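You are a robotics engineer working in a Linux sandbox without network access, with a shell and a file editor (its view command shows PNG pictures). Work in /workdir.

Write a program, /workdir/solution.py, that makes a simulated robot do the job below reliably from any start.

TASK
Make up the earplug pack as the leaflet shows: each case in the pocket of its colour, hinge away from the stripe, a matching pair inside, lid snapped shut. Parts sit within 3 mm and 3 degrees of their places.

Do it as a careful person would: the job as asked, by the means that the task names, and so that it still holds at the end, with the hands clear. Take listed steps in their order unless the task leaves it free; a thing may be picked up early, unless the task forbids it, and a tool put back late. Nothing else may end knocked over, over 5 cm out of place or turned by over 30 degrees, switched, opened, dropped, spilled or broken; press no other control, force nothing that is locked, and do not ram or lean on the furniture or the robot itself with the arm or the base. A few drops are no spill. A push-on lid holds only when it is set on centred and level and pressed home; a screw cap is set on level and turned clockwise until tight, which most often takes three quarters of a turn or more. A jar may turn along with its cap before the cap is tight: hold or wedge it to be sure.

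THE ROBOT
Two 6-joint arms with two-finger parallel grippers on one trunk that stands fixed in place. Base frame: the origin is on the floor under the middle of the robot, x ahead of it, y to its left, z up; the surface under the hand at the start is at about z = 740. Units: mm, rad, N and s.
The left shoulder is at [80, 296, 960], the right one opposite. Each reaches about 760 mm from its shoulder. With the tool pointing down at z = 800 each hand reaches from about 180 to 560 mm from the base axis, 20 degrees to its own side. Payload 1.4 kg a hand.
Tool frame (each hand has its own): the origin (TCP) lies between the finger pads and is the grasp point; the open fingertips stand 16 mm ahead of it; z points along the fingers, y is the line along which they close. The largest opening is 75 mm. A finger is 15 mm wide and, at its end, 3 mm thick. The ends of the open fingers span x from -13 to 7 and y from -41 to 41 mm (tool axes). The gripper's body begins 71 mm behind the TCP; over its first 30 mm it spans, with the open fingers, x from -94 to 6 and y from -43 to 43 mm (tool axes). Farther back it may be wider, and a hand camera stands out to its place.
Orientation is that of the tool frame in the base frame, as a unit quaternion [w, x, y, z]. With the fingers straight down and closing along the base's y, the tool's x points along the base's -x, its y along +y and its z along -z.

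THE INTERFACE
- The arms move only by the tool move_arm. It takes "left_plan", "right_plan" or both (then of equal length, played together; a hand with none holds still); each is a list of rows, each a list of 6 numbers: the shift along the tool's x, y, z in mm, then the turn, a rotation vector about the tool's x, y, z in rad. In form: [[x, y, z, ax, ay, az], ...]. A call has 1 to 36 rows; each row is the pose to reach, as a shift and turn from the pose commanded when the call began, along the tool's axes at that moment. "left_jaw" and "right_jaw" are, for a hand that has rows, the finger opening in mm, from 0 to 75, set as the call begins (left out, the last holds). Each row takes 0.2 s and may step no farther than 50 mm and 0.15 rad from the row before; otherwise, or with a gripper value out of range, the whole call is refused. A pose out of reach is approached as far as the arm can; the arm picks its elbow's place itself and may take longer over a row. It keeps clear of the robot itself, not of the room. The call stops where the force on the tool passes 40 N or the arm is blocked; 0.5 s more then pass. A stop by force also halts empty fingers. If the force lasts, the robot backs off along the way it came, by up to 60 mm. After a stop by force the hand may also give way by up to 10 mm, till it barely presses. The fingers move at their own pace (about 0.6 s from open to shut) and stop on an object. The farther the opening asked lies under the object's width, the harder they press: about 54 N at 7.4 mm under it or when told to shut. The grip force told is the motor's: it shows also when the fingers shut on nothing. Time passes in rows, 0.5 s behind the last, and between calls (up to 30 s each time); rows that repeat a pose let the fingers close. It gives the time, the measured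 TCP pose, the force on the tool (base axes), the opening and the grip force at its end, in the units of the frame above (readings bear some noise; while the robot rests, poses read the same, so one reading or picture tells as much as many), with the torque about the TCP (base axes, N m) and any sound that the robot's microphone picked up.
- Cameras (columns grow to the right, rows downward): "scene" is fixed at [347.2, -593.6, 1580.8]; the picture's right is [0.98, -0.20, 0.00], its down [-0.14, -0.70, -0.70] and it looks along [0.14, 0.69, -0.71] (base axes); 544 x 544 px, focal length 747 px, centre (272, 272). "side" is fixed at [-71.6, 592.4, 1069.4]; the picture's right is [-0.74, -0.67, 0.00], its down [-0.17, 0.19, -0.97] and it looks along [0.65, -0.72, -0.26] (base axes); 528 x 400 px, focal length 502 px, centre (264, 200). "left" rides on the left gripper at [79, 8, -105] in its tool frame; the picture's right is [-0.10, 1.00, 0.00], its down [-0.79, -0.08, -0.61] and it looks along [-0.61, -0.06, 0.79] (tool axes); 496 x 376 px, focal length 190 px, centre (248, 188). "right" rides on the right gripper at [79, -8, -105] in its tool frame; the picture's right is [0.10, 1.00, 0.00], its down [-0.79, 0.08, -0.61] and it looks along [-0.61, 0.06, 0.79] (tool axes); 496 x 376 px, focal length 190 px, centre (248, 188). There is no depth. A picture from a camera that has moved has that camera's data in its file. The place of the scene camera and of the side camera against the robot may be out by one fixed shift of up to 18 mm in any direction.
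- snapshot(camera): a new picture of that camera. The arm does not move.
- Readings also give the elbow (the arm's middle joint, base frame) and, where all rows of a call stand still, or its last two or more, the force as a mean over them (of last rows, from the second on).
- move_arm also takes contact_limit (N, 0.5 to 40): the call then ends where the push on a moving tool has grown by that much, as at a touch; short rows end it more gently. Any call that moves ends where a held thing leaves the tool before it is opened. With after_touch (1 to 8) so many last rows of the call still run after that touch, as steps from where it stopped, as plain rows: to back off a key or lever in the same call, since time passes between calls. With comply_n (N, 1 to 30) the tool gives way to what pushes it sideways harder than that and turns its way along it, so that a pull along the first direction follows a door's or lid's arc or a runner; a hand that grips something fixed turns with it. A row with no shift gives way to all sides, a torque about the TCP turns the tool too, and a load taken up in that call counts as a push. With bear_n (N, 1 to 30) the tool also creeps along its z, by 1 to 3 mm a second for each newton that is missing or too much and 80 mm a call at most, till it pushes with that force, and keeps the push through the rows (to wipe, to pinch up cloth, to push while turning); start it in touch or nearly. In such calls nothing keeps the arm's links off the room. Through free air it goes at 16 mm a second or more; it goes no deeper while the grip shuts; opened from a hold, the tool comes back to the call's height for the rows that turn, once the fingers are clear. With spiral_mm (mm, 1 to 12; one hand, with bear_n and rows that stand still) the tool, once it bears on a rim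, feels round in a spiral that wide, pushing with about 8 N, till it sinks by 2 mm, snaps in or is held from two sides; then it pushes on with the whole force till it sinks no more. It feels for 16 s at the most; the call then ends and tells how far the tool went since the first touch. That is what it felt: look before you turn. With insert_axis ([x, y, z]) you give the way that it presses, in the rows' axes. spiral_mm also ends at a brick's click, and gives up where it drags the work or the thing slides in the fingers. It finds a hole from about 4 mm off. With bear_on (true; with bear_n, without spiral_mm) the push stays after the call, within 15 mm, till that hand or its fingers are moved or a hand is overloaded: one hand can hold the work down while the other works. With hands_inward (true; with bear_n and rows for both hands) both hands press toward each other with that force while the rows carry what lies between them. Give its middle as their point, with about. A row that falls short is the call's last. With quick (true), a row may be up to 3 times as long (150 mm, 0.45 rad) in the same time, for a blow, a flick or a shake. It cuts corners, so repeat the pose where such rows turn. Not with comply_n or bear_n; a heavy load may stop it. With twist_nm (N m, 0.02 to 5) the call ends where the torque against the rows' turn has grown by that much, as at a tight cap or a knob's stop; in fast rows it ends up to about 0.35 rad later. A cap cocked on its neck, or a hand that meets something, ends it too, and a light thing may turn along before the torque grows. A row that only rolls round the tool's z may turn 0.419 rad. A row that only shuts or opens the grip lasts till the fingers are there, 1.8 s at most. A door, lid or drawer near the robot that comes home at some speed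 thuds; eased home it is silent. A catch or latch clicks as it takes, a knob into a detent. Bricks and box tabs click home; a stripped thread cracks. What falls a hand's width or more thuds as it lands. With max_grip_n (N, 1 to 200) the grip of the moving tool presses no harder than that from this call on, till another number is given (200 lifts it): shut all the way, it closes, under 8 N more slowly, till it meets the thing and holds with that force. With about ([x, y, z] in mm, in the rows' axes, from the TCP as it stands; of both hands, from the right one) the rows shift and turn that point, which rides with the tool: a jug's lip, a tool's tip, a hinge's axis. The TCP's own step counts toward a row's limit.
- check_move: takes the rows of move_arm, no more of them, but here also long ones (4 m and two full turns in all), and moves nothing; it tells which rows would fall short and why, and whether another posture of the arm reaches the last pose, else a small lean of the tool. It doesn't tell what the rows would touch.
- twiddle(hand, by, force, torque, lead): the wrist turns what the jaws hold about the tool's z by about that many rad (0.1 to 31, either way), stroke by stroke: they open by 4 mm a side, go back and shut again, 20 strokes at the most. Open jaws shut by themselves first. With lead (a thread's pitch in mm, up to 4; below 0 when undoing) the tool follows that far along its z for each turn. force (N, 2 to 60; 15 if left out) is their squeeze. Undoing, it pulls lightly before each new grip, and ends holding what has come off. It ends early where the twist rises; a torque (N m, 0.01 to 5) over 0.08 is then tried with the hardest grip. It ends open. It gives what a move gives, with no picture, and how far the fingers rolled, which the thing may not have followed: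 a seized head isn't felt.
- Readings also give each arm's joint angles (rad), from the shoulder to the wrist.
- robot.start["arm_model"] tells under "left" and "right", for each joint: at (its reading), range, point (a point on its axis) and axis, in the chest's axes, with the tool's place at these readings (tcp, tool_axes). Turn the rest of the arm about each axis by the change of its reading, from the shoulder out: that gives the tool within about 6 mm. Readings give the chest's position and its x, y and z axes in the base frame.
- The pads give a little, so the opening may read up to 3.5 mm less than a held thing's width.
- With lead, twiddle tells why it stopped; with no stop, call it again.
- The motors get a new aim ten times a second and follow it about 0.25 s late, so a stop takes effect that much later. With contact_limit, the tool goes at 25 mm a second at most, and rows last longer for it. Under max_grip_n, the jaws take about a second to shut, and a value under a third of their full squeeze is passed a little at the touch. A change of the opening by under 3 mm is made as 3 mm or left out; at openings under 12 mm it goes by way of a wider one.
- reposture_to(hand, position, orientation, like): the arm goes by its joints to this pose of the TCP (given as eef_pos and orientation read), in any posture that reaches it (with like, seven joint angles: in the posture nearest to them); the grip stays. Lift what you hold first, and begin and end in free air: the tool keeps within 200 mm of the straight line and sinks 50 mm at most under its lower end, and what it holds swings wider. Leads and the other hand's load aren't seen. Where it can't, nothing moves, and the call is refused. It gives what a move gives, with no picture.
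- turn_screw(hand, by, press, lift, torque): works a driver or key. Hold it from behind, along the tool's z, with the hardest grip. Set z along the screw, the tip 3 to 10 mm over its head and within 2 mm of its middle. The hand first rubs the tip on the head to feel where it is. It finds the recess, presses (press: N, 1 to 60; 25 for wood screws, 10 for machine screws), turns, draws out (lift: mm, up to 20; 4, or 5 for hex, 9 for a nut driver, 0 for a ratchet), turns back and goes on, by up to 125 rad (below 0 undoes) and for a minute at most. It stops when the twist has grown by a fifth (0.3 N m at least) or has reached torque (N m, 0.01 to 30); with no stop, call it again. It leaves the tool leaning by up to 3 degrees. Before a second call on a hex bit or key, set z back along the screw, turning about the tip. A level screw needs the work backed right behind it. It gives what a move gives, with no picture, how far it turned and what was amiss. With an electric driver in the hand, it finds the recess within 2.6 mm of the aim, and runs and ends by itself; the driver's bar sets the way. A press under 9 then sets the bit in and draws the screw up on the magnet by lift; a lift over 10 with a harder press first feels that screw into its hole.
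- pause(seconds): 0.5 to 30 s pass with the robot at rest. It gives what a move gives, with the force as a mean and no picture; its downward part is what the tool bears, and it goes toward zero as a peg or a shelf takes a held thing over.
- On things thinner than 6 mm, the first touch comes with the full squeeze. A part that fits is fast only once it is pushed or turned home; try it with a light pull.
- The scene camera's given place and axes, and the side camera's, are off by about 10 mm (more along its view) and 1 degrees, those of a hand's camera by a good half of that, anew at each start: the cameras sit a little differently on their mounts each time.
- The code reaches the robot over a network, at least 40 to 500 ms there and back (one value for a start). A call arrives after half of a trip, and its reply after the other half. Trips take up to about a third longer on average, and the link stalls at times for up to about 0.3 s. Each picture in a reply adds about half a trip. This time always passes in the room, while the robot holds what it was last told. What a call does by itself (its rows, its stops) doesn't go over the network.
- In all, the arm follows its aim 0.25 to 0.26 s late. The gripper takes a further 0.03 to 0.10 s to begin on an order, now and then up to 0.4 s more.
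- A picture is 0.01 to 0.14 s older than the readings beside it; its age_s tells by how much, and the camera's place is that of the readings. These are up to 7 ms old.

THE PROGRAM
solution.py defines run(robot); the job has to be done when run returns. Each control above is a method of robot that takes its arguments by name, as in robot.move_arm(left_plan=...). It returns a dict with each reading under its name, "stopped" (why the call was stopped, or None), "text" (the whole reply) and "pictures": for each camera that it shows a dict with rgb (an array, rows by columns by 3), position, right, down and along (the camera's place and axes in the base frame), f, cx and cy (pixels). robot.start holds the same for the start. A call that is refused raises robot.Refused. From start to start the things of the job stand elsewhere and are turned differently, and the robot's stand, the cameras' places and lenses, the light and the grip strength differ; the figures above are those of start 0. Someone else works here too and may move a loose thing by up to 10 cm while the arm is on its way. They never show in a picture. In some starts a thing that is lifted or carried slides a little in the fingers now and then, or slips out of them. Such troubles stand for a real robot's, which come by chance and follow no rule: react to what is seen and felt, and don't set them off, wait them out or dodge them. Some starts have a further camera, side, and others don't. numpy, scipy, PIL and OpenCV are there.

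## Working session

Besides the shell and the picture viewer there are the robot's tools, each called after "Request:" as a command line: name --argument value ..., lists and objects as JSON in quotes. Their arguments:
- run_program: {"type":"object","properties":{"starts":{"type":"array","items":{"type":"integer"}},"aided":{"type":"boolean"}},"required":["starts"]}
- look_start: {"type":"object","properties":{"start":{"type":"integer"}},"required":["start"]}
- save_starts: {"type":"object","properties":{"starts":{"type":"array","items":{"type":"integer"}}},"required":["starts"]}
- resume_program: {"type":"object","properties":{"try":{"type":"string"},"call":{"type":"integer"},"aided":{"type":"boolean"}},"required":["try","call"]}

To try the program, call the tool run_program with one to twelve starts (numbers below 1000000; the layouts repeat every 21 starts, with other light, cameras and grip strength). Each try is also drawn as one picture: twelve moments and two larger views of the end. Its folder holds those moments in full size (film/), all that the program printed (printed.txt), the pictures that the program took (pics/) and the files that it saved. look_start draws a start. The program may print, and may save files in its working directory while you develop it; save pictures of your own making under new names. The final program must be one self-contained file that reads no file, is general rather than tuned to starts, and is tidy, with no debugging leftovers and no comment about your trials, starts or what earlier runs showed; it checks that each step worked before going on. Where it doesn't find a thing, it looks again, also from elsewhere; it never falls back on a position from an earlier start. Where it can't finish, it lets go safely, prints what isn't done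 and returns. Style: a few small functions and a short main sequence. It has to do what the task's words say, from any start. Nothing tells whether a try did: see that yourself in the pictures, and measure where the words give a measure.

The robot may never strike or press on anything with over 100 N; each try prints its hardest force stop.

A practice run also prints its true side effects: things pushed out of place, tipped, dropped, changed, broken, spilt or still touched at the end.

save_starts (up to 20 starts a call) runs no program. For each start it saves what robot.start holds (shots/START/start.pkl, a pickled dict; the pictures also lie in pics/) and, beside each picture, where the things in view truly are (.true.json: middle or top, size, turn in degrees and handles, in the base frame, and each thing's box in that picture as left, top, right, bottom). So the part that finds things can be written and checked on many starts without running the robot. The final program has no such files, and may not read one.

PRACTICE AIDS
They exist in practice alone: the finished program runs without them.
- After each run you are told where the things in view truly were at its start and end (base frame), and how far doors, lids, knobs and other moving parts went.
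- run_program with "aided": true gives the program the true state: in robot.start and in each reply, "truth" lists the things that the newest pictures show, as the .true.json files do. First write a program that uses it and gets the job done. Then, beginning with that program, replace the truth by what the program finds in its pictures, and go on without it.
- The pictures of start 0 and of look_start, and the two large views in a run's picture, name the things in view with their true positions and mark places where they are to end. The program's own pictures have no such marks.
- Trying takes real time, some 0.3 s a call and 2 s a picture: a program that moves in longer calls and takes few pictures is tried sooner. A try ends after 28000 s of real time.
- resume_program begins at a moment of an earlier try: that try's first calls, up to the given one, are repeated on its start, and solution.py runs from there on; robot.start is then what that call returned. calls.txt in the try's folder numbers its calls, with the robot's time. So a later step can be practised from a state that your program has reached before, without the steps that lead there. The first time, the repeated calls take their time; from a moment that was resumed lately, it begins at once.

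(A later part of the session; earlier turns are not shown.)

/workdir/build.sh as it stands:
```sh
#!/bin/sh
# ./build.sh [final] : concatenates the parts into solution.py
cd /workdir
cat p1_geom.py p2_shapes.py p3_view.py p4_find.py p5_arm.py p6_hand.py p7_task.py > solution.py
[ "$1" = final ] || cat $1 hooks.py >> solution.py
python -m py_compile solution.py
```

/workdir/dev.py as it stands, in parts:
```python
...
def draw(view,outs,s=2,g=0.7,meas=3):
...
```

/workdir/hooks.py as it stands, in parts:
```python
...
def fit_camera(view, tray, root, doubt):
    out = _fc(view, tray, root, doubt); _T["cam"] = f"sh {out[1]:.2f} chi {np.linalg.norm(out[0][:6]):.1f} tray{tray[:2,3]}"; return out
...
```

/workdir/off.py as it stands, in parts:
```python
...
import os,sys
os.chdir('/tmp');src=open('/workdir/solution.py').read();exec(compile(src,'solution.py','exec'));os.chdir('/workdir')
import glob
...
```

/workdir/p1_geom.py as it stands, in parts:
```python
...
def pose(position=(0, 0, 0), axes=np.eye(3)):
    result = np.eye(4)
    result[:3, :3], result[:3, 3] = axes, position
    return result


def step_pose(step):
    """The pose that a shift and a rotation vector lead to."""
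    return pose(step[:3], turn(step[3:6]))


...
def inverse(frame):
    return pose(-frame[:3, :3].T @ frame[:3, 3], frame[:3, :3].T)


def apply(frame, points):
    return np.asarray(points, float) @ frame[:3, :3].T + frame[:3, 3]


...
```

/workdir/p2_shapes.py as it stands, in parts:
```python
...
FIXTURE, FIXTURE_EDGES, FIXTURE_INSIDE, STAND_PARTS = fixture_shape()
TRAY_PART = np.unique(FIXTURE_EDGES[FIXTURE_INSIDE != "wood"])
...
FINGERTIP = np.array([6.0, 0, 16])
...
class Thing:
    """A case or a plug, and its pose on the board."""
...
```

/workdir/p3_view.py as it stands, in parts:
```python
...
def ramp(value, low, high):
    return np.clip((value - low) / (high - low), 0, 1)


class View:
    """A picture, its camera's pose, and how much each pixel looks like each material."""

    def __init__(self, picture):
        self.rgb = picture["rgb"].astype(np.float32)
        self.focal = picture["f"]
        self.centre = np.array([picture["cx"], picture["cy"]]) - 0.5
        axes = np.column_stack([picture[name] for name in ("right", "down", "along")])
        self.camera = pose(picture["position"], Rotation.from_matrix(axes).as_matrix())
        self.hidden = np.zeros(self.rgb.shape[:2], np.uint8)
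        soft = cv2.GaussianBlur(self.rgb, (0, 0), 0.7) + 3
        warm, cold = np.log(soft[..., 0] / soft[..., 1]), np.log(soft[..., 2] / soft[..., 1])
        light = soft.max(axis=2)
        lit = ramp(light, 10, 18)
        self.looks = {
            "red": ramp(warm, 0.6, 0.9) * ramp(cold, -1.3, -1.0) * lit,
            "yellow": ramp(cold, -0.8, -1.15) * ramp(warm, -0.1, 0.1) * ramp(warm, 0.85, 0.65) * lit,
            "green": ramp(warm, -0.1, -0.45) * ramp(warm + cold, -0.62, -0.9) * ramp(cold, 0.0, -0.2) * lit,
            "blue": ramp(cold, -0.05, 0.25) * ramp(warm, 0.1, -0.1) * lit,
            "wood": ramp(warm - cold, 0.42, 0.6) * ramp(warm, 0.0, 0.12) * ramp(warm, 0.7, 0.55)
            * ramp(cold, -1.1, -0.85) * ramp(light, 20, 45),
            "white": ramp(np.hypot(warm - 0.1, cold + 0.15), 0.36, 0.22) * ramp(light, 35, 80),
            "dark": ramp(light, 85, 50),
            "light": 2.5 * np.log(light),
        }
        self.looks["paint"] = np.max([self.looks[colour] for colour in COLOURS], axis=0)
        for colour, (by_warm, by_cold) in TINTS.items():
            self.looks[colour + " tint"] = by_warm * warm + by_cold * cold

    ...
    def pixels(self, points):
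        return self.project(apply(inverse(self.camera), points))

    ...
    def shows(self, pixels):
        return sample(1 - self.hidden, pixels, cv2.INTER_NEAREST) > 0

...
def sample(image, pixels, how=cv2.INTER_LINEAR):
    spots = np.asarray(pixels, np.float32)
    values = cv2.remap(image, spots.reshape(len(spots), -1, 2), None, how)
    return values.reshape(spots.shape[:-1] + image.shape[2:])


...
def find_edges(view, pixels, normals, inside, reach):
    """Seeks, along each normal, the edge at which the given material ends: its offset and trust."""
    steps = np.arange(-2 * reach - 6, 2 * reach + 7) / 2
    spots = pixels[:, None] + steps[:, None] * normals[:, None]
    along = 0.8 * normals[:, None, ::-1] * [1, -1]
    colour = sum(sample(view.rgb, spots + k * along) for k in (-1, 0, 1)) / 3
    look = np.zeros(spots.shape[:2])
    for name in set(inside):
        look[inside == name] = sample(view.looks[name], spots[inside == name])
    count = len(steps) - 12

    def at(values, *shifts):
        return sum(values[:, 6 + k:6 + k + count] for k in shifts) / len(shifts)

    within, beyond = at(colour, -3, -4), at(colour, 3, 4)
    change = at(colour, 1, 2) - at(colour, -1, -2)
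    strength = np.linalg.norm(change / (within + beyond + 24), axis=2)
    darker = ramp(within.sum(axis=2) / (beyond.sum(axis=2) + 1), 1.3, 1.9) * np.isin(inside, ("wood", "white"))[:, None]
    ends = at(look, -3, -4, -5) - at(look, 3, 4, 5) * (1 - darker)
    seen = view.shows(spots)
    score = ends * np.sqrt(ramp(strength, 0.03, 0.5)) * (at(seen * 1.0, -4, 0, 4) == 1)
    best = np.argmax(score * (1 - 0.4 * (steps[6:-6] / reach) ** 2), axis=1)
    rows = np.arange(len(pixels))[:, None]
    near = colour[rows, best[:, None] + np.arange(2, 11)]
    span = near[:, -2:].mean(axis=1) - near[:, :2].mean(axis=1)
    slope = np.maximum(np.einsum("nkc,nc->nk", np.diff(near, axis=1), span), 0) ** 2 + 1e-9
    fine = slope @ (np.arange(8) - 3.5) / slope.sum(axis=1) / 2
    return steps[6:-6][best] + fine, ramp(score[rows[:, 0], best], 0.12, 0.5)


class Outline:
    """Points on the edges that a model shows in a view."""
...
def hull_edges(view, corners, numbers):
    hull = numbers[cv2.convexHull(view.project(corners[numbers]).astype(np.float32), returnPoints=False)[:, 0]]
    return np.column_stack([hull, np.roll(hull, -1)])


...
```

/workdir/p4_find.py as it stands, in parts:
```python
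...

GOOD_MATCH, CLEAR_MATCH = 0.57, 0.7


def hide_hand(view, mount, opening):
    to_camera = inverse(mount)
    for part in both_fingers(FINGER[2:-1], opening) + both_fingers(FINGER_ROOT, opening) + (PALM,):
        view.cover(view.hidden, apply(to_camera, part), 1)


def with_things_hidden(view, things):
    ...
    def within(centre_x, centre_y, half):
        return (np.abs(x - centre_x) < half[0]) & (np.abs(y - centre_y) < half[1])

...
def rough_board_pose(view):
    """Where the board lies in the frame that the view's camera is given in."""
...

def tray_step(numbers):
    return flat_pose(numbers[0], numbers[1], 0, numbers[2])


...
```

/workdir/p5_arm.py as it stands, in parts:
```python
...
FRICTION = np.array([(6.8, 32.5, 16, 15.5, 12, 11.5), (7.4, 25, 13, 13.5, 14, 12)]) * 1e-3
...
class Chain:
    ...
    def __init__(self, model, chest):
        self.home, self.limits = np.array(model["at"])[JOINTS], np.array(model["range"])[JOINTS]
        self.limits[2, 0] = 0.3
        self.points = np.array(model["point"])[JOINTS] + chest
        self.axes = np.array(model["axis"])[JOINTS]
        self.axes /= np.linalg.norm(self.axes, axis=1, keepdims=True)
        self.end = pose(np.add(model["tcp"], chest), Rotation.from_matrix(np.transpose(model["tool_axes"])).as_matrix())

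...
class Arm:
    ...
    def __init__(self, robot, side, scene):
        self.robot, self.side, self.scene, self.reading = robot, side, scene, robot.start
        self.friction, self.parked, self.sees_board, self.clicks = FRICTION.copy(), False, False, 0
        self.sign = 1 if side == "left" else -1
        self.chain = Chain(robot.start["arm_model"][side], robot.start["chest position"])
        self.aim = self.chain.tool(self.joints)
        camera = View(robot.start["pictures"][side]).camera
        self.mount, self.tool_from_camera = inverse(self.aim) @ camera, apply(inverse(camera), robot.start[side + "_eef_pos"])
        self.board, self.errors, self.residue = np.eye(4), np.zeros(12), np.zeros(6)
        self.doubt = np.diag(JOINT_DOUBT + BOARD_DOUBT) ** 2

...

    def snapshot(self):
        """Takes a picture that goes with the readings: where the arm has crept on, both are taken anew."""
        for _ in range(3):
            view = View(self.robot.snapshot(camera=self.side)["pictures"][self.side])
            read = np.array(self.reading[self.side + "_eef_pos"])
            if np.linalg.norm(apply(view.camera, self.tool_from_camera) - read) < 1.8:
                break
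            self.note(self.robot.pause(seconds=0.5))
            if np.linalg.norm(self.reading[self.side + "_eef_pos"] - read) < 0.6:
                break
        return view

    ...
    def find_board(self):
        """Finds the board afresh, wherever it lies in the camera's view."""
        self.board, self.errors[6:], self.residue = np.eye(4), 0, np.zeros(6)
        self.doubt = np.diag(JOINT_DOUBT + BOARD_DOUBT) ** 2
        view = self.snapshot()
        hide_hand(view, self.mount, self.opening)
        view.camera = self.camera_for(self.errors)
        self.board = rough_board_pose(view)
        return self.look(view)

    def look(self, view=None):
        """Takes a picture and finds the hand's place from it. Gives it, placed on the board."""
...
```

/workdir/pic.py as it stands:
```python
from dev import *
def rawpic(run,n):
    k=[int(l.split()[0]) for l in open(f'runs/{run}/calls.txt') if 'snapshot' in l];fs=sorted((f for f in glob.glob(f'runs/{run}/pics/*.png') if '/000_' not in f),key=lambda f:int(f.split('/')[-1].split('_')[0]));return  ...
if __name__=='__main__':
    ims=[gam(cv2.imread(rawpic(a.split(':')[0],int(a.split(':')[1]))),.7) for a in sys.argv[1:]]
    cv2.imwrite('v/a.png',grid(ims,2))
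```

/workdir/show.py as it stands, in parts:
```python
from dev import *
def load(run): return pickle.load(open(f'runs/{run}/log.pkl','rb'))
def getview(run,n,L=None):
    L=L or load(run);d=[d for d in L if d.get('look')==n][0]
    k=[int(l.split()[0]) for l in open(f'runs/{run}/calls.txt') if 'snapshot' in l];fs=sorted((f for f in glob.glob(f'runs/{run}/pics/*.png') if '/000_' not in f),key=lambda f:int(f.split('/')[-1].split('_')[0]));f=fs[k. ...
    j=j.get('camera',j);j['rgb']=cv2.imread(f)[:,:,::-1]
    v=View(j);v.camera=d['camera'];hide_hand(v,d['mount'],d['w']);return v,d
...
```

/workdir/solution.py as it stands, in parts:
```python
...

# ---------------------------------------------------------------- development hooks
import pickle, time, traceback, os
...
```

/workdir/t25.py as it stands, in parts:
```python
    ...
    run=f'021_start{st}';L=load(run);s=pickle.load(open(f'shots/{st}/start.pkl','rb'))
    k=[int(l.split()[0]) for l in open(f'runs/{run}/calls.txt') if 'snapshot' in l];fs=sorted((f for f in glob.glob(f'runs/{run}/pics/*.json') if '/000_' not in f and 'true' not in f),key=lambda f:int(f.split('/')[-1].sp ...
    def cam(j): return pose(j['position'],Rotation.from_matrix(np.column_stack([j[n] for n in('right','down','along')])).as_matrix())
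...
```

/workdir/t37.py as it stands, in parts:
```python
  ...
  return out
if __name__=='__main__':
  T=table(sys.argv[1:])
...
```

```bash
cd /workdir; rm -f v/a.png; cat > t46.py <<'E'
from show import *
from pic import rawpic
run='035_start1018';L=load(run)
d=[d for d in L if d.get('look')==406][0];m=[e for e in L if e.get('n')==408 and 'cmd' in e][0]
f=rawpic(run,409);j=json.load(open(f[:-4]+'.json'));j=j.get('camera',j);j['rgb']=cv2.imread(f)[:,:,::-1]
v=View(j);v.camera=m['tips']@pose(-FINGERTIP)@d['mount'];hide_hand(v,d['mount'],m['w'])
v=with_things_hidden(v,[Thing(*c) for c in d['clutter']])
C=apply(inverse(v.camera),FIXTURE)
st=[hull_edges(v,C,p)[:,::-1] for p in STAND_PARTS if C[p,2].min()>20];E=np.vstack([FIXTURE_EDGES]+st)
O=Outline(v,C,E,np.append(FIXTURE_INSIDE,['wood']*(len(E)-len(FIXTURE_EDGES))))
g,t=find_edges(v,O.pixels,O.normals,O.inside,3)
for k in set(O.inside): print(k,(O.inside==k).sum(),(t[O.inside==k]>.3).mean().round(2))
cv2.imwrite('v/a.png',draw(v,[O],s=2,g=.7))
sh=[float(l.split('sh ')[1][:4]) for f in glob.glob('runs/035*/log.txt') for l in open(f) if ' look (' in l]
print(len(sh),np.percentile(sh,[0,.3,1,5,50]))
E
python t46.py; sed -n 594,612p runs/035_start1023/log.txt | cut -c1-170
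```

```text
wood 133 0.41
white 104 0.12
2118 [0.57 0.61 0.66 0.7  0.92]
 392 l 20r (-161.5,239.4,179.9|r0.0 p10.0 y-0.3) dq[-646 -866  833  274 -260 -593] miss[-2  7 -5 -2  1  3] w14.1 F[-1  0 -1] 
 393 r 27r (109.4,-82.6,63.6|r-0.0 p46.0 y0.0) dq[ 681  983 -955 -570  420  591] miss[ 1  3 -7  4  1  1] w14.4 F[7 4 0] 
 394 look (107.9,-81.8,60.8|r-0.1 p45.6 y0.1) jump[-1.4  0.8 -2.9] sh 0.83 chi 2.6 tray[-0.7  0.7] c1.6
 395 r 8r (108.8,-82.2,27.2|r-0.1 p45.8 y0.0) dq[ -1  49  34 -89   2   0] miss[ -1   3 -13   7   0   0] w14.4 F[-6 -4  0] 
 396 look (109.3,-81.6,28.7|r0.0 p46.0 y0.1) jump[0.6 0.6 1.5] sh 0.84 chi 0.9 tray[-0.6  0.7] c0.6
 397 r 7r (106.5,-84.2,13.4|r-0.6 p45.2 y-0.1) dq[  0  17   5 -21   1   1] miss[ 0 -7 -1 -9 -2  1] w14.4 F[-6 -4 -1] 
 398 look (106.7,-84.1,13.1|r-0.6 p45.3 y-0.1) jump[ 0.1  0.1 -0.2] sh 0.83 chi 1.0 tray[-0.6  0.6] c0.8
 399 r 6r (107.2,-82.7,13.9|r-0.3 p45.3 y0.1) dq[ 0 -9  0 -8 -2  0] miss[ 0 -9  2 -6  3  0] w14.4 F[0 0 0] 
 400 look (107.0,-82.9,13.7|r-0.4 p45.3 y0.1) jump[-0.2 -0.2 -0.2] sh 0.83 chi 0.7 tray[-0.6  0.6] c0.7
 401 r 6r (107.9,-83.2,14.7|r-0.4 p45.5 y-0.0) dq[ 0 -8  0 -5  3  0] miss[ 0 -8  2 -4 -1  0] w14.4 F[-6 -5 -1] 
 402 look (107.8,-83.2,14.7|r-0.4 p45.5 y-0.0) jump[-0.1 -0.  -0. ] sh 0.83 chi 0.6 tray[-0.5  0.5] c0.6
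 403 r 6r (107.6,-81.6,17.0|r-0.2 p45.7 y-0.0) dq[ 0 -8  0  0  0  4] miss[-2 -3 -2  0  0  1] w14.4 F[-1 -1 -1] 
 404 look (108.4,-82.4,17.1|r-0.2 p45.7 y-0.1) jump[ 0.8 -0.8  0.1] sh 0.84 chi 1.0 tray[-0.5  0.5] c0.8
 405 r 30r (27.8,-81.3,22.1|r0.0 p46.2 y-0.1) dq[  90 -295  566 -247   56   74] miss[-1  0  2  1 -3 -1] w14.4 F[3 3 0] 
 406 r 10r (24.1,-85.6,17.5|r-0.6 p45.4 y-0.2) dq[0 0 0 0 0 0] miss[  2   0 -12  -5   0   0] w14.4 F[0 0 0] 
 407 r 7r (26.6,-82.1,28.9|r0.2 p46.4 y-0.1) dq[  0 -15   0   0   0   0] miss[-2  6  0  0  0  0] w14.4 F[ 0 -1  0] 
 408 r 8r (20.4,-81.2,59.5|r0.3 p46.7 y-0.1) dq[  9 -77  18  63   6   8] miss[ 0  1  6  0 -1  1] w14.4 F[0 0 0] 
INSPECT blue case
 409 r 9r (11.4,-37.6,57.2|r0.1 p35.3 y-0.2) dq[  37  225 -512  491  -86  106] miss[ 1  2  3 -1 -2 -1] w14.4 F[3 2 1] 
```

View /workdir/v/a.png

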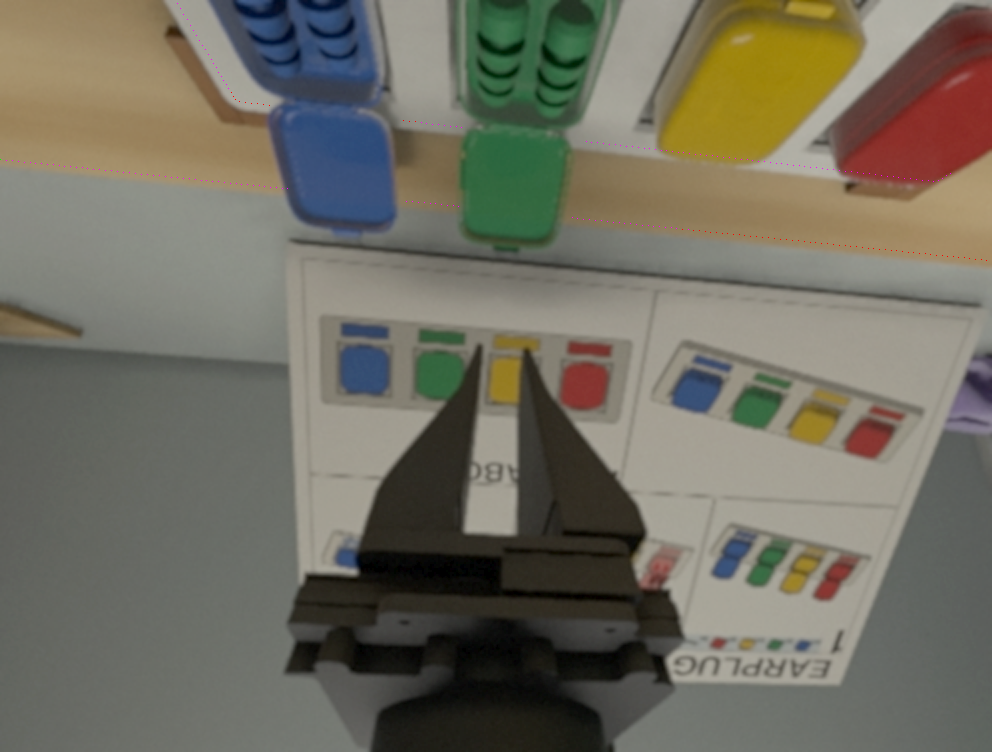

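```bash
cd /workdir; cat > t47.py <<'E'
"""colour of wood and tray per run and camera, in overview pictures and lid pictures"""
from show import *
def col(v,pts):
    px=v.pixels(np.array(pts,float));ok=v.shows(px)&(apply(inverse(v.camera),pts)[:,2]>20)
    c=np.median(sample(v.rgb,px)[ok],axis=0)+3;return np.log(c[0]/c[1]),np.log(c[2]/c[1]),c.max()
for f in sorted(glob.glob('runs/035*/log.pkl')+glob.glob('runs/025*/log.pkl')):
    run=f.split('/')[1];L=load(run);o=run[4:]
    for side in('left','right'):
        K=[d for d in L if 'look' in d and d['side']==side and 0<d['tips'][0,3]<20 and d['tips'][2,3]>45]
        v,d=getview(run,K[-1]['look'],L)
        w=col(v,[(x,y,0) for x in(95,100) for y in range(-200,200,7)]);t=col(v,[(x,y+k,7.8) for x in(5,20,40,55) for y in(-55,0,55) for k in (-2,2)])
        o+=' | wood %.2f %.2f d%.2f %3d tray %.2f %.2f %3d'%(w[0],w[1],w[0]-w[1],w[2],*t)
    print(o)
E
python t47.py
```

```text
start20 | wood 0.35 -0.51 d0.85 144 tray 0.16 -0.14 140 | wood 0.31 -0.49 d0.80 144 tray 0.09 -0.12 160
start21 | wood 0.37 -0.55 d0.92 133 tray 0.16 -0.17 153 | wood 0.29 -0.52 d0.82 144 tray 0.10 -0.16 154
start22 | wood 0.25 -0.50 d0.75 161 tray 0.06 -0.15 154 | wood 0.29 -0.51 d0.80 160 tray 0.08 -0.13 180
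start23 | wood 0.29 -0.49 d0.77 159 tray 0.09 -0.14 180 | wood 0.30 -0.50 d0.80 166 tray 0.10 -0.13 180
start24 | wood 0.29 -0.53 d0.82 169 tray 0.11 -0.17 155 | wood 0.28 -0.48 d0.76 173 tray 0.08 -0.10 191
start25 | wood 0.32 -0.50 d0.82 149 tray 0.14 -0.17 128 | wood 0.32 -0.51 d0.83 155 tray 0.10 -0.13 178
start26 | wood 0.27 -0.50 d0.77 181 tray 0.11 -0.15 166 | wood 0.30 -0.50 d0.81 143 tray 0.09 -0.12 160
start27 | wood 0.34 -0.52 d0.85 145 tray 0.15 -0.15 133 | wood 0.35 -0.51 d0.86 159 tray 0.12 -0.14 182
start28 | wood 0.23 -0.44 d0.67 183 tray 0.05 -0.10 163 | wood 0.28 -0.48 d0.75 153 tray 0.08 -0.09 185
start29 | wood 0.26 -0.49 d0.75 145 tray 0.08 -0.13 126 | wood 0.33 -0.51 d0.84 145 tray 0.12 -0.12 180
start30 | wood 0.26 -0.45 d0.71 188 tray 0.08 -0.11 173 | wood 0.30 -0.51 d0.81 171 tray 0.09 -0.09 185
start31 | wood 0.28 -0.54 d0.82 137 tray 0.09 -0.17 123 | wood 0.28 -0.51 d0.80 132 tray 0.07 -0.13 155
start1015 | wood 0.27 -0.48 d0.75 149 tray 0.08 -0.12 136 | wood 0.28 -0.48 d0.76 147 tray 0.07 -0.11 172
start1016 | wood 0.28 -0.48 d0.76 162 tray 0.09 -0.13 147 | wood 0.30 -0.49 d0.79 154 tray 0.09 -0.10 171
start1018 | wood 0.23 -0.43 d0.66 145 tray 0.04 -0.09 138 | wood 0.19 -0.42 d0.61 141 tray 0.02 -0.07 167
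start1019 | wood 0.23 -0.48 d0.71 140 tray 0.05 -0.12 127 | wood 0.23 -0.48 d0.71 136 tray 0.02 -0.09 160
start1020 | wood 0.31 -0.45 d0.76 151 tray 0.12 -0.10 137 | wood 0.30 -0.48 d0.78 145 tray 0.10 -0.06 166
start1021 | wood 0.27 -0.46 d0.74 223 tray 0.10 -0.11 201 | wood 0.32 -0.51 d0.83 191 tray 0.12 -0.13 217
start1022 | wood 0.25 -0.45 d0.70 142 tray 0.07 -0.10 133 | wood 0.28 -0.48 d0.76 151 tray 0.07 -0.11 172
start1023 | wood 0.30 -0.51 d0.81 164 tray 0.10 -0.14 187 | wood 0.34 -0.52 d0.85 156 tray 0.14 -0.16 170
start1024 | wood 0.30 -0.52 d0.82 176 tray 0.12 -0.17 163 | wood 0.33 -0.56 d0.89 145 tray 0.12 -0.18 162
start1025 | wood 0.28 -0.44 d0.73 161 tray 0.09 -0.11 147 | wood 0.30 -0.45 d0.75 160 tray 0.08 -0.07 177
start1026 | wood 0.25 -0.46 d0.71 139 tray 0.06 -0.10 156 | wood 0.37 -0.54 d0.92 173 tray 0.16 -0.15 186
start1027 | wood 0.30 -0.51 d0.80 138 tray 0.10 -0.15 133 | wood 0.35 -0.55 d0.90 153 tray 0.15 -0.17 177
```

```bash
cd /workdir; cat > t48.py <<'E'
"""spread of (warm - cold) on wood and tray within pictures, after white balance on the overview"""
from show import *
from pic import rawpic
W=np.array([(x,y,0) for x in list(range(-104,-10,8))+[95,100,104] for y in range(-270,271,6) if not(-95<x<-55 and 40<abs(y)<225)],float)
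Tr=np.array([(x,y+k,7.8) for x in range(0,60,4) for y in(-55,0,55) for k in (-2,2)],float)
def col(v,pts):
    px=v.pixels(pts);ok=v.shows(px)&(apply(inverse(v.camera),pts)[:,2]>20)
    c=sample(cv2.GaussianBlur(v.rgb,(0,0),.7),px)[ok]+3;return np.column_stack([np.log(c[:,0]/c[:,1]),np.log(c[:,2]/c[:,1]),c.max(1)])
for run in['035_start1018','035_start1021','035_start1024','025_start28']:
  L=load(run)
  for side in('left','right'):
    K=[d for d in L if 'look' in d and d['side']==side];o=run[4:]+side[0]
    for d in [K[0],K[3]]+[d for d in K if d['tips'][0,3]>95][:2]+[K[-1]]:
        v,d=getview(run,d['look'],L);v=with_things_hidden(v,[Thing(*c) for c in d['clutter']]);w,t=col(v,W),col(v,Tr)
        o+=' | %.2f,%.2f w%.2f-%.2f L%d'%(*np.median(w[:,:2],axis=0),*np.percentile(w[:,0]-w[:,1],[10,90]),np.median(w[:,2]))
        if len(t)>4:o+=' t%.2f'%np.percentile(t[:,0]-t[:,1],75)
    print(o)
im=cv2.imread(rawpic('035_start1018',409))[:,:,::-1].astype(float)+3
for r,c in[(55,40),(60,100),(80,215),(90,330),(110,450),(30,210),(50,215),(20,100),(100,60)]:
    p=im[r-1:r+2,c-1:c+2].mean((0,1));print((r,c),p.round(),'%.2f %.2f'%(np.log(p[0]/p[1]),np.log(p[2]/p[1])),end='; ')
E
python t48.py
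```

```text
start1018l | 0.21,-0.39 w0.55-0.67 L155 t0.12 | 0.21,-0.40 w0.53-0.67 L159 t0.12 | 0.25,-0.45 w0.64-0.73 L132 t0.14 | 0.25,-0.45 w0.64-0.73 L136 t0.15 | 0.22,-0.40 w0.56-0.70 L142 t0.14
start1018r | 0.19,-0.40 w0.53-0.65 L128 t0.11 | 0.19,-0.39 w0.50-0.64 L153 t0.09 | 0.19,-0.40 w0.53-0.65 L140 t0.09
start1021l | 0.26,-0.42 w0.62-0.75 L193 t0.21 | 0.27,-0.43 w0.61-0.76 L197 t0.16 | 0.30,-0.47 w0.70-0.80 L195 t0.21 | 0.30,-0.47 w0.72-0.80 L204 t0.22 | 0.26,-0.43 w0.63-0.76 L214 t0.22
start1021r | 0.28,-0.46 w0.68-0.82 L191 t0.25 | 0.27,-0.44 w0.51-0.83 L189 t0.25 | 0.30,-0.48 w0.74-0.83 L190 t0.26 | 0.29,-0.48 w0.73-0.83 L201 t0.26 | 0.29,-0.46 w0.69-0.82 L188 t0.25
start1024l | 0.28,-0.47 w0.69-0.82 L149 t0.27 | 0.28,-0.49 w0.66-0.83 L141 t0.26 | 0.31,-0.52 w0.77-0.87 L153 t0.27 | 0.32,-0.53 w0.78-0.88 L136 t0.29 | 0.28,-0.48 w0.69-0.83 L168 t0.29
start1024r | 0.30,-0.50 w0.73-0.87 L149 t0.30 | 0.29,-0.48 w0.65-0.92 L150 t0.29 | 0.31,-0.53 w0.80-0.89 L142 t0.32 | 0.31,-0.53 w0.79-0.90 L136 t0.33 | 0.30,-0.51 w0.75-0.88 L140 t0.30
start28l | 0.22,-0.40 w0.55-0.69 L172 t0.14 | 0.22,-0.40 w0.56-0.69 L176 t0.15 | 0.24,-0.43 w0.61-0.72 L172 t0.14 | 0.24,-0.43 w0.60-0.73 L162 t0.15 | 0.22,-0.41 w0.57-0.69 L175 t0.15
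start28r | 0.25,-0.44 w0.62-0.76 L152 t0.19 | 0.24,-0.42 w0.55-0.79 L173 t0.19 | 0.26,-0.46 w0.68-0.77 L161 t0.20 | 0.26,-0.46 w0.68-0.78 L153 t0.20 | 0.25,-0.44 w0.63-0.75 L156 t0.20
(55, 40) [130. 104.  66.] 0.22 -0.45; (60, 100) [127. 102.  65.] 0.21 -0.45; (80, 215) [89. 72. 46.] 0.21 -0.45; (90, 330) [115.  95.  63.] 0.19 -0.42; (110, 450) [139. 112.  73.] 0.22 -0.43; (30, 210) [136. 133. 122.] 0.02 -0.09; (50, 215) [128. 125. 114.] 0.02 -0.09; (20, 100) [139. 137. 125.] 0.02 -0.09; (100, 60) [112. 115. 106.] -0.02 -0.08; 
```

```bash
cd /workdir; rm -f v/a.png; cat >> t46.py <<'E'
root=np.diag([3,3,3,.01,.01,.01])
n,sh,_=fit_camera(v,d['tray'],root,12);print(n,sh)
v.camera=v.camera@step_pose(root@n[:6]);C=FIXTURE.copy();C[TRAY_PART]=apply(d['tray']@tray_step(n[6:]),C[TRAY_PART]);C=apply(inverse(v.camera),C)
O=Outline(v,C,E,np.append(FIXTURE_INSIDE,['wood']*(len(E)-len(FIXTURE_EDGES))))
g,t=find_edges(v,O.pixels,O.normals,O.inside,2)
im=cv2.resize(gam(v.rgb[:,:,::-1].astype(np.uint8),.7),None,fx=2,fy=2)
for p,gg,tt in zip(O.pixels,g,t): cv2.circle(im,tuple((p*2+1).astype(int)),1,(0,0,255) if tt<.3 else (255,0,255) if abs(gg)>1 else (255,255,0),-1)
lk=cv2.resize((np.dstack([v.looks['white'],v.hidden*.4,v.looks['wood']])*255).astype(np.uint8),None,fx=2,fy=2)
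cv2.imwrite('v/a.png',np.vstack([im[:290],lk[:290]]))
E
python t46.py | tail -1
```

```text
[ 0.71 -0.6  -0.53  0.02  0.43  0.01  0.08 -0.02  0.  ] 0.36363636363636365
```

View /workdir/v/a.png

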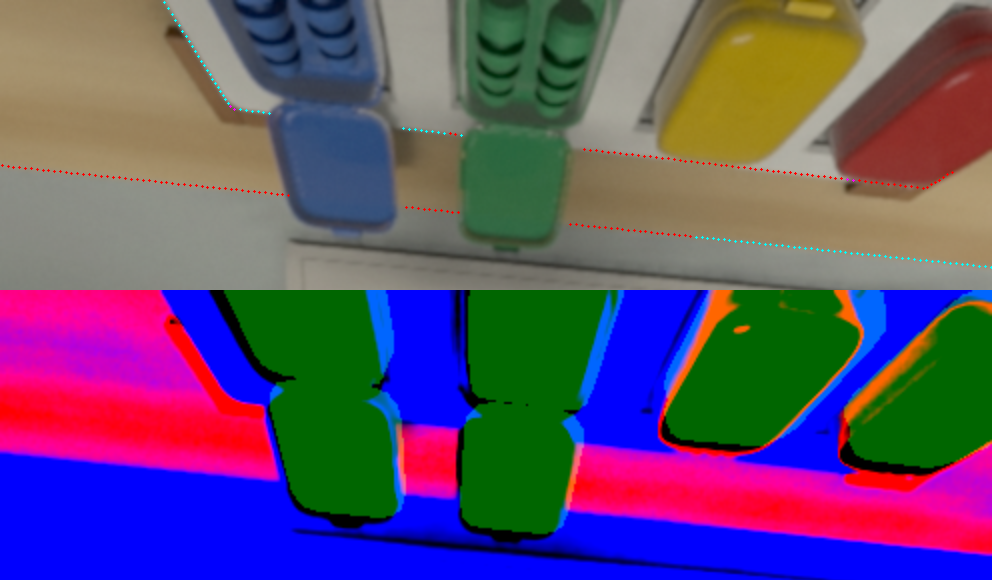

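```bash
cd /workdir; grep -n "red plug" runs/035_start1026/log.txt | head -12 | cut -c1-150; grep -n -A1 "^PICK" runs/035_start1026/log.txt | sed -n '13,18p' | cut -c1-150; python t37.py 035 | fold -w 230
```

```text
11:       spot red plug (-72.0,156.1,14.5|r0.0 p0.0 y-0.3) 0.91
25:       spot red plug (-72.2,-107.8,14.5|r-0.0 p-0.0 y-1.6) 0.90
222:PICK left red plug
225:       red plug (-71.5,155.9,14.5|r0.0 p0.0 y0.2) d[ 0.5 -0.2 -0. ] lid 147 sh 0.96 ov 0.72 TRUE [-72. 156.  15.] t0 y0
228:       red plug (-71.1,155.8,14.5|r0.0 p0.0 y-0.2) d[ 0.4 -0.1 -0. ] lid 147 sh 0.97 ov 0.74 TRUE [-72. 156.  15.] t0 y0
231:       red plug (-71.1,155.8,14.5|r0.0 p0.0 y-0.3) d[ 0.4 -0.1 -0. ] lid 147 sh 1.00 ov 0.73 TRUE [-72. 156.  15.] t0 y0
234:       red plug (-71.3,155.9,14.5|r0.0 p0.0 y0.7) d[ 0.2  0.  -0. ] lid 147 sh 0.97 ov 0.70 TRUE [-72. 156.  15.] t0 y0
236:PUT left red plug
240:       red plug (-37.4,89.4,43.0|r0.2 p12.2 y-1.4) d[0.2 0.  0.8] lid 147 sh 0.53 ov 0.39 TRUE [-37.  90.  42.] t12 y-1
258:PICK left red plug
261:       red plug (-71.5,-108.0,14.5|r0.0 p-0.0 y0.5) d[ 0.7 -0.2  0. ] lid 147 sh 1.00 ov 0.71 TRUE [ -72. -108.   15.] t0 y0
264:       red plug (-71.2,-108.0,14.5|r-0.0 p0.0 y-1.2) d[0.4 0.  0. ] lid 147 sh 1.00 ov 0.71 TRUE [ -72. -108.   15.] t0 y0
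175:PICK right blue case
176- 109 r 22r (18.7,-167.4,43.0|r-0.2 p27.5 y-0.0) dq[ 577  757 -522 -512  220  533] miss[  1   3 -12  -1   0  -1] w47.1 F[-5 -2 -1] 
--
222:PICK left red plug
223- 139 l 14r (-81.7,156.8,43.8|r0.1 p27.5 y-0.3) dq[ 256  263  296 -867   82  181] miss[ 1 -4  3 -7 -1  0] w21.5 F[ 0  0 -1] 
--
plug 1
z14.8 b2,7,-1 >1,8,-1° >1,8,0° | z15.0 b4,7,-2 >-1,7,0° >-1,6,1° | z15.2 b3,7,-1 >-2,7,-4° >-2,7,-1° | z15.2 b3,7,-1 >-1,7,-2° >-1,7,3° | z15.3 b2,7,-1 >0,7,2° >0,10,0° | z15.4 b1,7,-2 >0,8,5° >1,8,-1° | z15.4 b2,8,-2 >-1,3,0° r45
 >-1,4,1° r45 | z15.4 b2,7,-1 >1,8,0° >2,9,1° | z15.4 b0,7,-2 >-3,7,0° >-3,8,0° | z15.5 b0,7,-2 >-2,7,3° >-2,7,0° | z15.6 b1,9,-1 >0,8,1° >0,9,1° | z15.6 b1,7,-1 >-2,7,-1° >-2,6,0° | z15.6 b1,7,-1 >-2,7,-1° >-2,6,2° | z15.7 b1,7,-
2 >-3,8,-1° >-2,7,0° | z15.7 b2,8,-1 >-2,7,0° >-1,3,0° r45 | z15.8 b2,7,-2 >-1,7,-2° >-1,8,1° | z15.8 b2,7,-1 >-2,6,0° >-2,7,1° | z15.9 b1,7,-3 >-2,8,-2° >-2,6,1° | z16.0 b1,7,-2 >-1,7,-1° >-1,4,0° r45 | z16.0 b1,8,-2 >-1,8,-2° >0
,8,5° | z16.1 b1,8,-2 >-2,7,-2° >-2,9,0° | z16.1 b1,8,-1 >-3,9,4° >-2,9,3° | z16.1 b1,8,-2 >0,8,-2° >1,8,-1° | z16.2 b0,8,-1 >-3,9,1° >-2,9,3° | z16.2 b1,8,-1 >-1,8,-1° >0,7,0° | z16.3 b-1,7,-2 >-1,8,-2° >-1,4,4° r30 | z16.3 b1,9,
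-1 >-3,8,1° >-2,8,4° | z16.4 b1,7,0 >-3,6,0° >-3,6,0° | z16.4 b2,8,-2 >-2,8,-1° >-2,9,0° | z16.4 b0,6,-2 >-2,6,3° >-3,9,4° | z16.5 b1,8,-2 >0,8,-2° >0,9,1° | z16.5 b1,9,-1 >-1,9,0° >-1,4,1° r45 | z16.6 b2,8,-1 >1,7,4° >1,9,1° | z1
6.6 b2,9,-2 >1,8,-1° >1,7,0° | z16.7 b0,8,-1 >-3,8,-1° >-2,8,0° | z16.7 b2,9,-1 >-3,9,2° >-3,9,2° | z16.7 b0,6,-1 >-3,7,1° >-3,8,1° | z16.8 b3,8,-2 >0,9,0° >0,9,1° | z16.9 b2,7,-2 >-3,6,-2° >-2,8,1° | z17.0 b3,8,-2 >1,3,0° r45 >2,
5,0° r45 | z17.1 b3,5,-2 >-2,1,0° r45 >-2,3,2° r45 | z17.2 b2,7,-1 >-1,2,-1° r45 >0,9,9° | z17.2 b1,8,-1 >0,8,-1° >0,9,0° | z17.3 b1,7,0 >-3,6,-4° >-2,6,-4° | z17.4 b2,8,-1 >-1,3,0° r45 >-1,5,1° r45 | z17.5 b3,7,-2 >-1,2,-2° r45 >
0,3,-1° r45 | z17.7 b4,6,-1 >2,7,0° >2,8,-2° | z17.8 b3,6,-1 >1,1,0° r45 >1,7,0° | 
plug 2
z13.9 b0,-7,-1 >-2,-6,-3° >-2,-7,3° | z14.0 b1,-8,-2 >0,-7,-6° >-1,-7,-4° | z14.6 b2,-7,-1 >0,-7,-1° >1,-7,-1° | z14.8 b1,-6,-3 >-1,-6,-3° >-1,-9,0° r32 | z15.0 b2,-7,-2 >1,-8,-1° >2,-8,2° | z15.0 b2,-8,-2 >1,-3,180° r135 >2,-4,18
0° r135 | z15.1 b1,-8,-2 >0,-8,-2° >0,-8,-2° | z15.3 b2,-8,-1 >1,-8,-1° >0,-8,0° | z15.3 b0,-10,0 >0,-9,5° >-1,-9,4° | z15.4 b3,-9,-1 >0,-9,-3° >1,-9,-6° | z15.5 b3,-8,-1 >1,-8,-1° >1,-8,1° | z15.6 b0,-7,-2 >-1,-7,-1° >-2,-8,-1° |
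 z15.6 b0,-7,-1 >-1,-7,-2° >-1,-7,0° | z15.7 b2,-7,-1 >0,-6,-1° >0,-7,-1° | z15.8 b0,-7,-2 >-2,-7,-2° >-2,-7,0° | z15.8 b2,-8,-1 >1,-9,0° >1,-8,-1° | z15.9 b1,-8,-1 >0,-9,-2° >0,-9,-2° | z15.9 b1,-8,-2 >-2,-7,-2° >-2,-7,-1° | z15.
9 b1,-8,-1 >-2,-8,-1° >-1,-9,-2° | z15.9 b0,-8,-1 >-2,-8,-2° >-1,-9,-1° | z16.0 b1,-8,-1 >-2,-7,-1° >-2,-7,0° | z16.1 b0,-7,-2 >-1,-7,-2° >-1,-7,3° | z16.2 b3,-8,-1 >1,-7,-1° >1,-7,-1° | z16.2 b1,-10,-2 >-1,-10,1° >-1,-10,1° | z16
.2 b3,-10,-2 >1,-10,-2° >1,-9,-4° | z16.2 b3,-10,-1 >0,-9,1° >1,-9,1° | z16.3 b1,-6,-1 >-1,-6,-1° >-2,-8,1° | z16.4 b0,-7,0 >-2,-7,0° >-1,-8,4° | z16.5 b1,-7,-1 >-2,-7,0° >-1,-7,1° | z16.7 b2,-7,-2 >0,-7,-2° >1,-8,1° | z16.7 b2,-8
,0 >0,-9,0° >0,-9,1° | z16.8 b2,-8,-2 >0,-8,-2° >0,-7,-1° | z16.8 b1,-8,-1 >0,-8,-1° >0,-8,1° | z16.8 b3,-9,-2 >3,-9,-1° >3,-9,-1° | z16.9 b2,-8,-2 >1,-9,-2° >1,-9,-4° | z17.0 b3,-8,-2 >2,-7,-2° >2,-7,1° | z17.0 b1,-8,-2 >0,-7,-1°
 >0,-7,1° | z17.1 b1,-6,-1 >0,-6,-1° >1,-7,2° | z17.1 b1,-8,-2 >0,-9,-1° >-1,-9,-1° | z17.2 b3,-7,-3 >1,-7,-3° >1,-7,-2° | z17.3 b3,-6,-1 >1,-6,-1° >0,-7,2° | z17.3 b2,-10,-1 >1,-8,1° >1,-8,1° | z17.5 b1,-7,-1 >-1,-7,-1° >-1,-7,1°
 | z17.6 b3,-10,-1 >-1,-8,-2° >-1,-7,2° | z17.6 b2,-8,-2 >0,-8,-2° >0,-8,0° | z17.7 b2,-7,-2 >0,-7,-2° >0,-7,1° | z17.8 b3,-8,-1 >1,-8,-1° >1,-8,-2° | z18.3 b3,-6,-1 >2,-8,-3° >2,-7,1° | 
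```

```bash
cd /workdir
cp solution.py /tmp/old_solution.py; python - <<'E'
def sub(f,a,b):
    t=open(f).read(); assert t.count(a)==1,(f,a,t.count(a)); open(f,'w').write(t.replace(a,b))
sub('p3_view.py','''    def __init__(self, picture):
        self.rgb = picture["rgb"].astype(np.float32)
''','''    def __init__(self, picture, gains=1.0):
        self.rgb = (picture["rgb"] * gains).astype(np.float32)
''')
sub('p3_view.py','ramp(warm - cold, 0.42, 0.6)','ramp(warm - cold, 0.37, 0.55)')
sub('p3_view.py','ramp(np.hypot(warm - 0.1, cold + 0.15), 0.36, 0.22)','ramp(np.hypot(warm - 0.09, cold + 0.12), 0.31, 0.17)')
sub('p3_view.py','''    darker = ramp(within.sum(axis=2) / (beyond.sum(axis=2) + 1), 1.3, 1.9) * np.isin(inside, ("wood", "white"))[:, None]
''','''    pale = np.isin(inside, ("wood", "white"))[:, None]
    darker = ramp(within.sum(axis=2) / (beyond.sum(axis=2) + 1), 1.3, 1.9) * pale
''')
sub('p3_view.py','np.sqrt(ramp(strength, 0.03, 0.5))','np.sqrt(ramp(strength, 0.03, np.where(pale, 0.25, 0.5)))')
sub('p4_find.py','''def tray_step(numbers):''','''def white_balance(view):
    """The gains that give the board's wood its usual hue in a view that is placed on the board."""
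    pixels = view.pixels([(x, y, 0) for x in (-100, -45, -30, -15, 95) for y in range(-260, 261, 8)])
    wood = np.median(sample(view.rgb, pixels)[view.shows(pixels)], axis=0)
    return np.clip(WOOD_HUE * wood[1] / wood, 0.8, 1.25)


def tray_step(numbers):''')
sub('p4_find.py','''GOOD_MATCH, CLEAR_MATCH = 0.57, 0.7
''','''GOOD_MATCH, CLEAR_MATCH = 0.57, 0.7
WOOD_HUE = np.array([1.31, 1.0, 0.63])
''')
sub('p5_arm.py','''        self.friction, self.parked, self.sees_board, self.clicks = FRICTION.copy(), False, False, 0
''','''        self.friction, self.gains = FRICTION.copy(), np.ones(3)
        self.parked, self.sees_board, self.clicks = False, False, 0
''')
sub('p5_arm.py','''["pictures"][self.side])
            read =''','''["pictures"][self.side], self.gains)
            read =''')
sub('p5_arm.py','''        self.board = rough_board_pose(view)
        return self.look(view)
''','''        self.board = rough_board_pose(view)
        self.gains = self.gains * white_balance(self.look(view))
''')
E
./build.sh; cat > t49.py <<'E'
"""share and pose change of the board fit: old code against new, on logged pictures"""
import sys,os,glob,json,pickle,cv2,numpy as np
from multiprocessing import Pool
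os.chdir('/tmp')
def mod(p):
    g={'__name__':'__main__'};exec(open(p).read().split('# ---------------------------------------------------------------- development hooks')[0],g);return g
OLD,NEW=mod('/tmp/old_solution.py'),mod('/workdir/solution.py');os.chdir('/workdir')
def one(run):
    L=pickle.load(open(f'{run}/log.pkl','rb'));k=[int(l.split()[0]) for l in open(f'{run}/calls.txt') if 'snapshot' in l]
    fs=sorted((f for f in glob.glob(f'{run}/pics/*.png') if '/000_' not in f),key=lambda f:int(f.split('/')[-1].split('_')[0]))
    K=[d for d in L if 'look' in d];G={};out=[];rng=np.random.default_rng(0)
    for i,d in enumerate(K):
        if d['side'] in G and i%7 and not d['tips'][0,3]>95: continue
        f=fs[k.index(d['look'])];j=json.load(open(f[:-4]+'.json'));j=j.get('camera',j);j['rgb']=cv2.imread(f)[:,:,::-1];r=[]
        root=np.diag([2,2,2,.008,.008,.008]);off=root@rng.normal(size=6)*.6
        for M in(OLD,NEW):
            v=M['View'](j,G.get(d['side'],1.)) if M is NEW else M['View'](j);v.camera=d['camera'];M['hide_hand'](v,d['mount'],d['w'])
            if M is NEW and d['side'] not in G: G[d['side']]=M['white_balance'](v)
            T=[M['Thing'](*c) for c in d['clutter']]
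            v2=M['with_things_hidden'](v,T);v2.camera=v.camera@M['step_pose'](off);n,sh,_=M['fit_camera'](v2,d['tray'],root,10)
            tips=v2.camera@M['step_pose'](root@n[:6])@M['inverse'](d['mount'])@M['pose'](M['FINGERTIP'])
            r+=[sh,*(tips-d['tips'])[:3,3]]
        out.append(r+[d['tips'][0,3]>95])
    return np.array(out)
with Pool(6) as p: R=p.map(one,[os.path.dirname(f) for f in sorted(glob.glob('runs/035*/log.pkl'))])
np.set_printoptions(precision=2,suppress=True)
A=np.vstack(R)
for m in(0,1):
    B=A[A[:,8]==m];print(len(B),'old',np.percentile(B[:,0],[0,2,10,50]),'new',np.percentile(B[:,4],[0,2,10,50]),'d',(B[:,5:8]-B[:,1:4]).mean(0),(B[:,5:8]-B[:,1:4]).std(0))
E
nproc; time python t49.py; python t46.py | tail -1
```

```text
2
[ 0.63 -0.61 -0.65 -0.07  0.66  0.06  0.09 -0.02 -0.  ] 0.85multiprocessing.pool.RemoteTraceback: 
"""
Traceback (most recent call last):
  File "/workdir/t49.py", line 14, in one
    f=fs[k.index(d['look'])];j=json.load(open(f[:-4]+'.json'));j=j.get('camera',j);j['rgb']=cv2.imread(f)[:,:,::-1];r=[]
         ~~~~~~~^^^^^^^^^^^
ValueError: 408 is not in list
"""

The above exception was the direct cause of the following exception:

Traceback (most recent call last):
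  File "/workdir/t49.py", line 25, in <module>
    with Pool(6) as p: R=p.map(one,[os.path.dirname(f) for f in sorted(glob.glob('runs/035*/log.pkl'))])
                         ~~~~~^^^^^^^^^^^^^^^^^^^^^^^^^^^^^^^^^^^^^^^^^^^^^^^^^^^^^^^^^^^^^^^^^^^^^^^^^^
ValueError: 408 is not in list

real	0m33.012s
user	1m4.072s
sys	0m0.889s
```

```bash
cd /workdir; sed -i "s/        if d\['side'\] in G and i%7 and/        if d['look'] not in k or d['side'] in G and i%7 and/; s/Pool(6)/Pool(2)/" t49.py; time python t49.py
```

```text
298 old [0.59 0.69 0.75 0.92] new [0.67 0.71 0.78 0.94] d [ 0.01 -0.01 -0.01] [0.06 0.04 0.05]
155 old [0.75 0.79 0.83 0.93] new [0.77 0.83 0.87 0.95] d [ 0.01  0.02 -0.01] [0.04 0.19 0.04]
real	0m32.328s
user	0m59.614s
sys	0m1.793s
```

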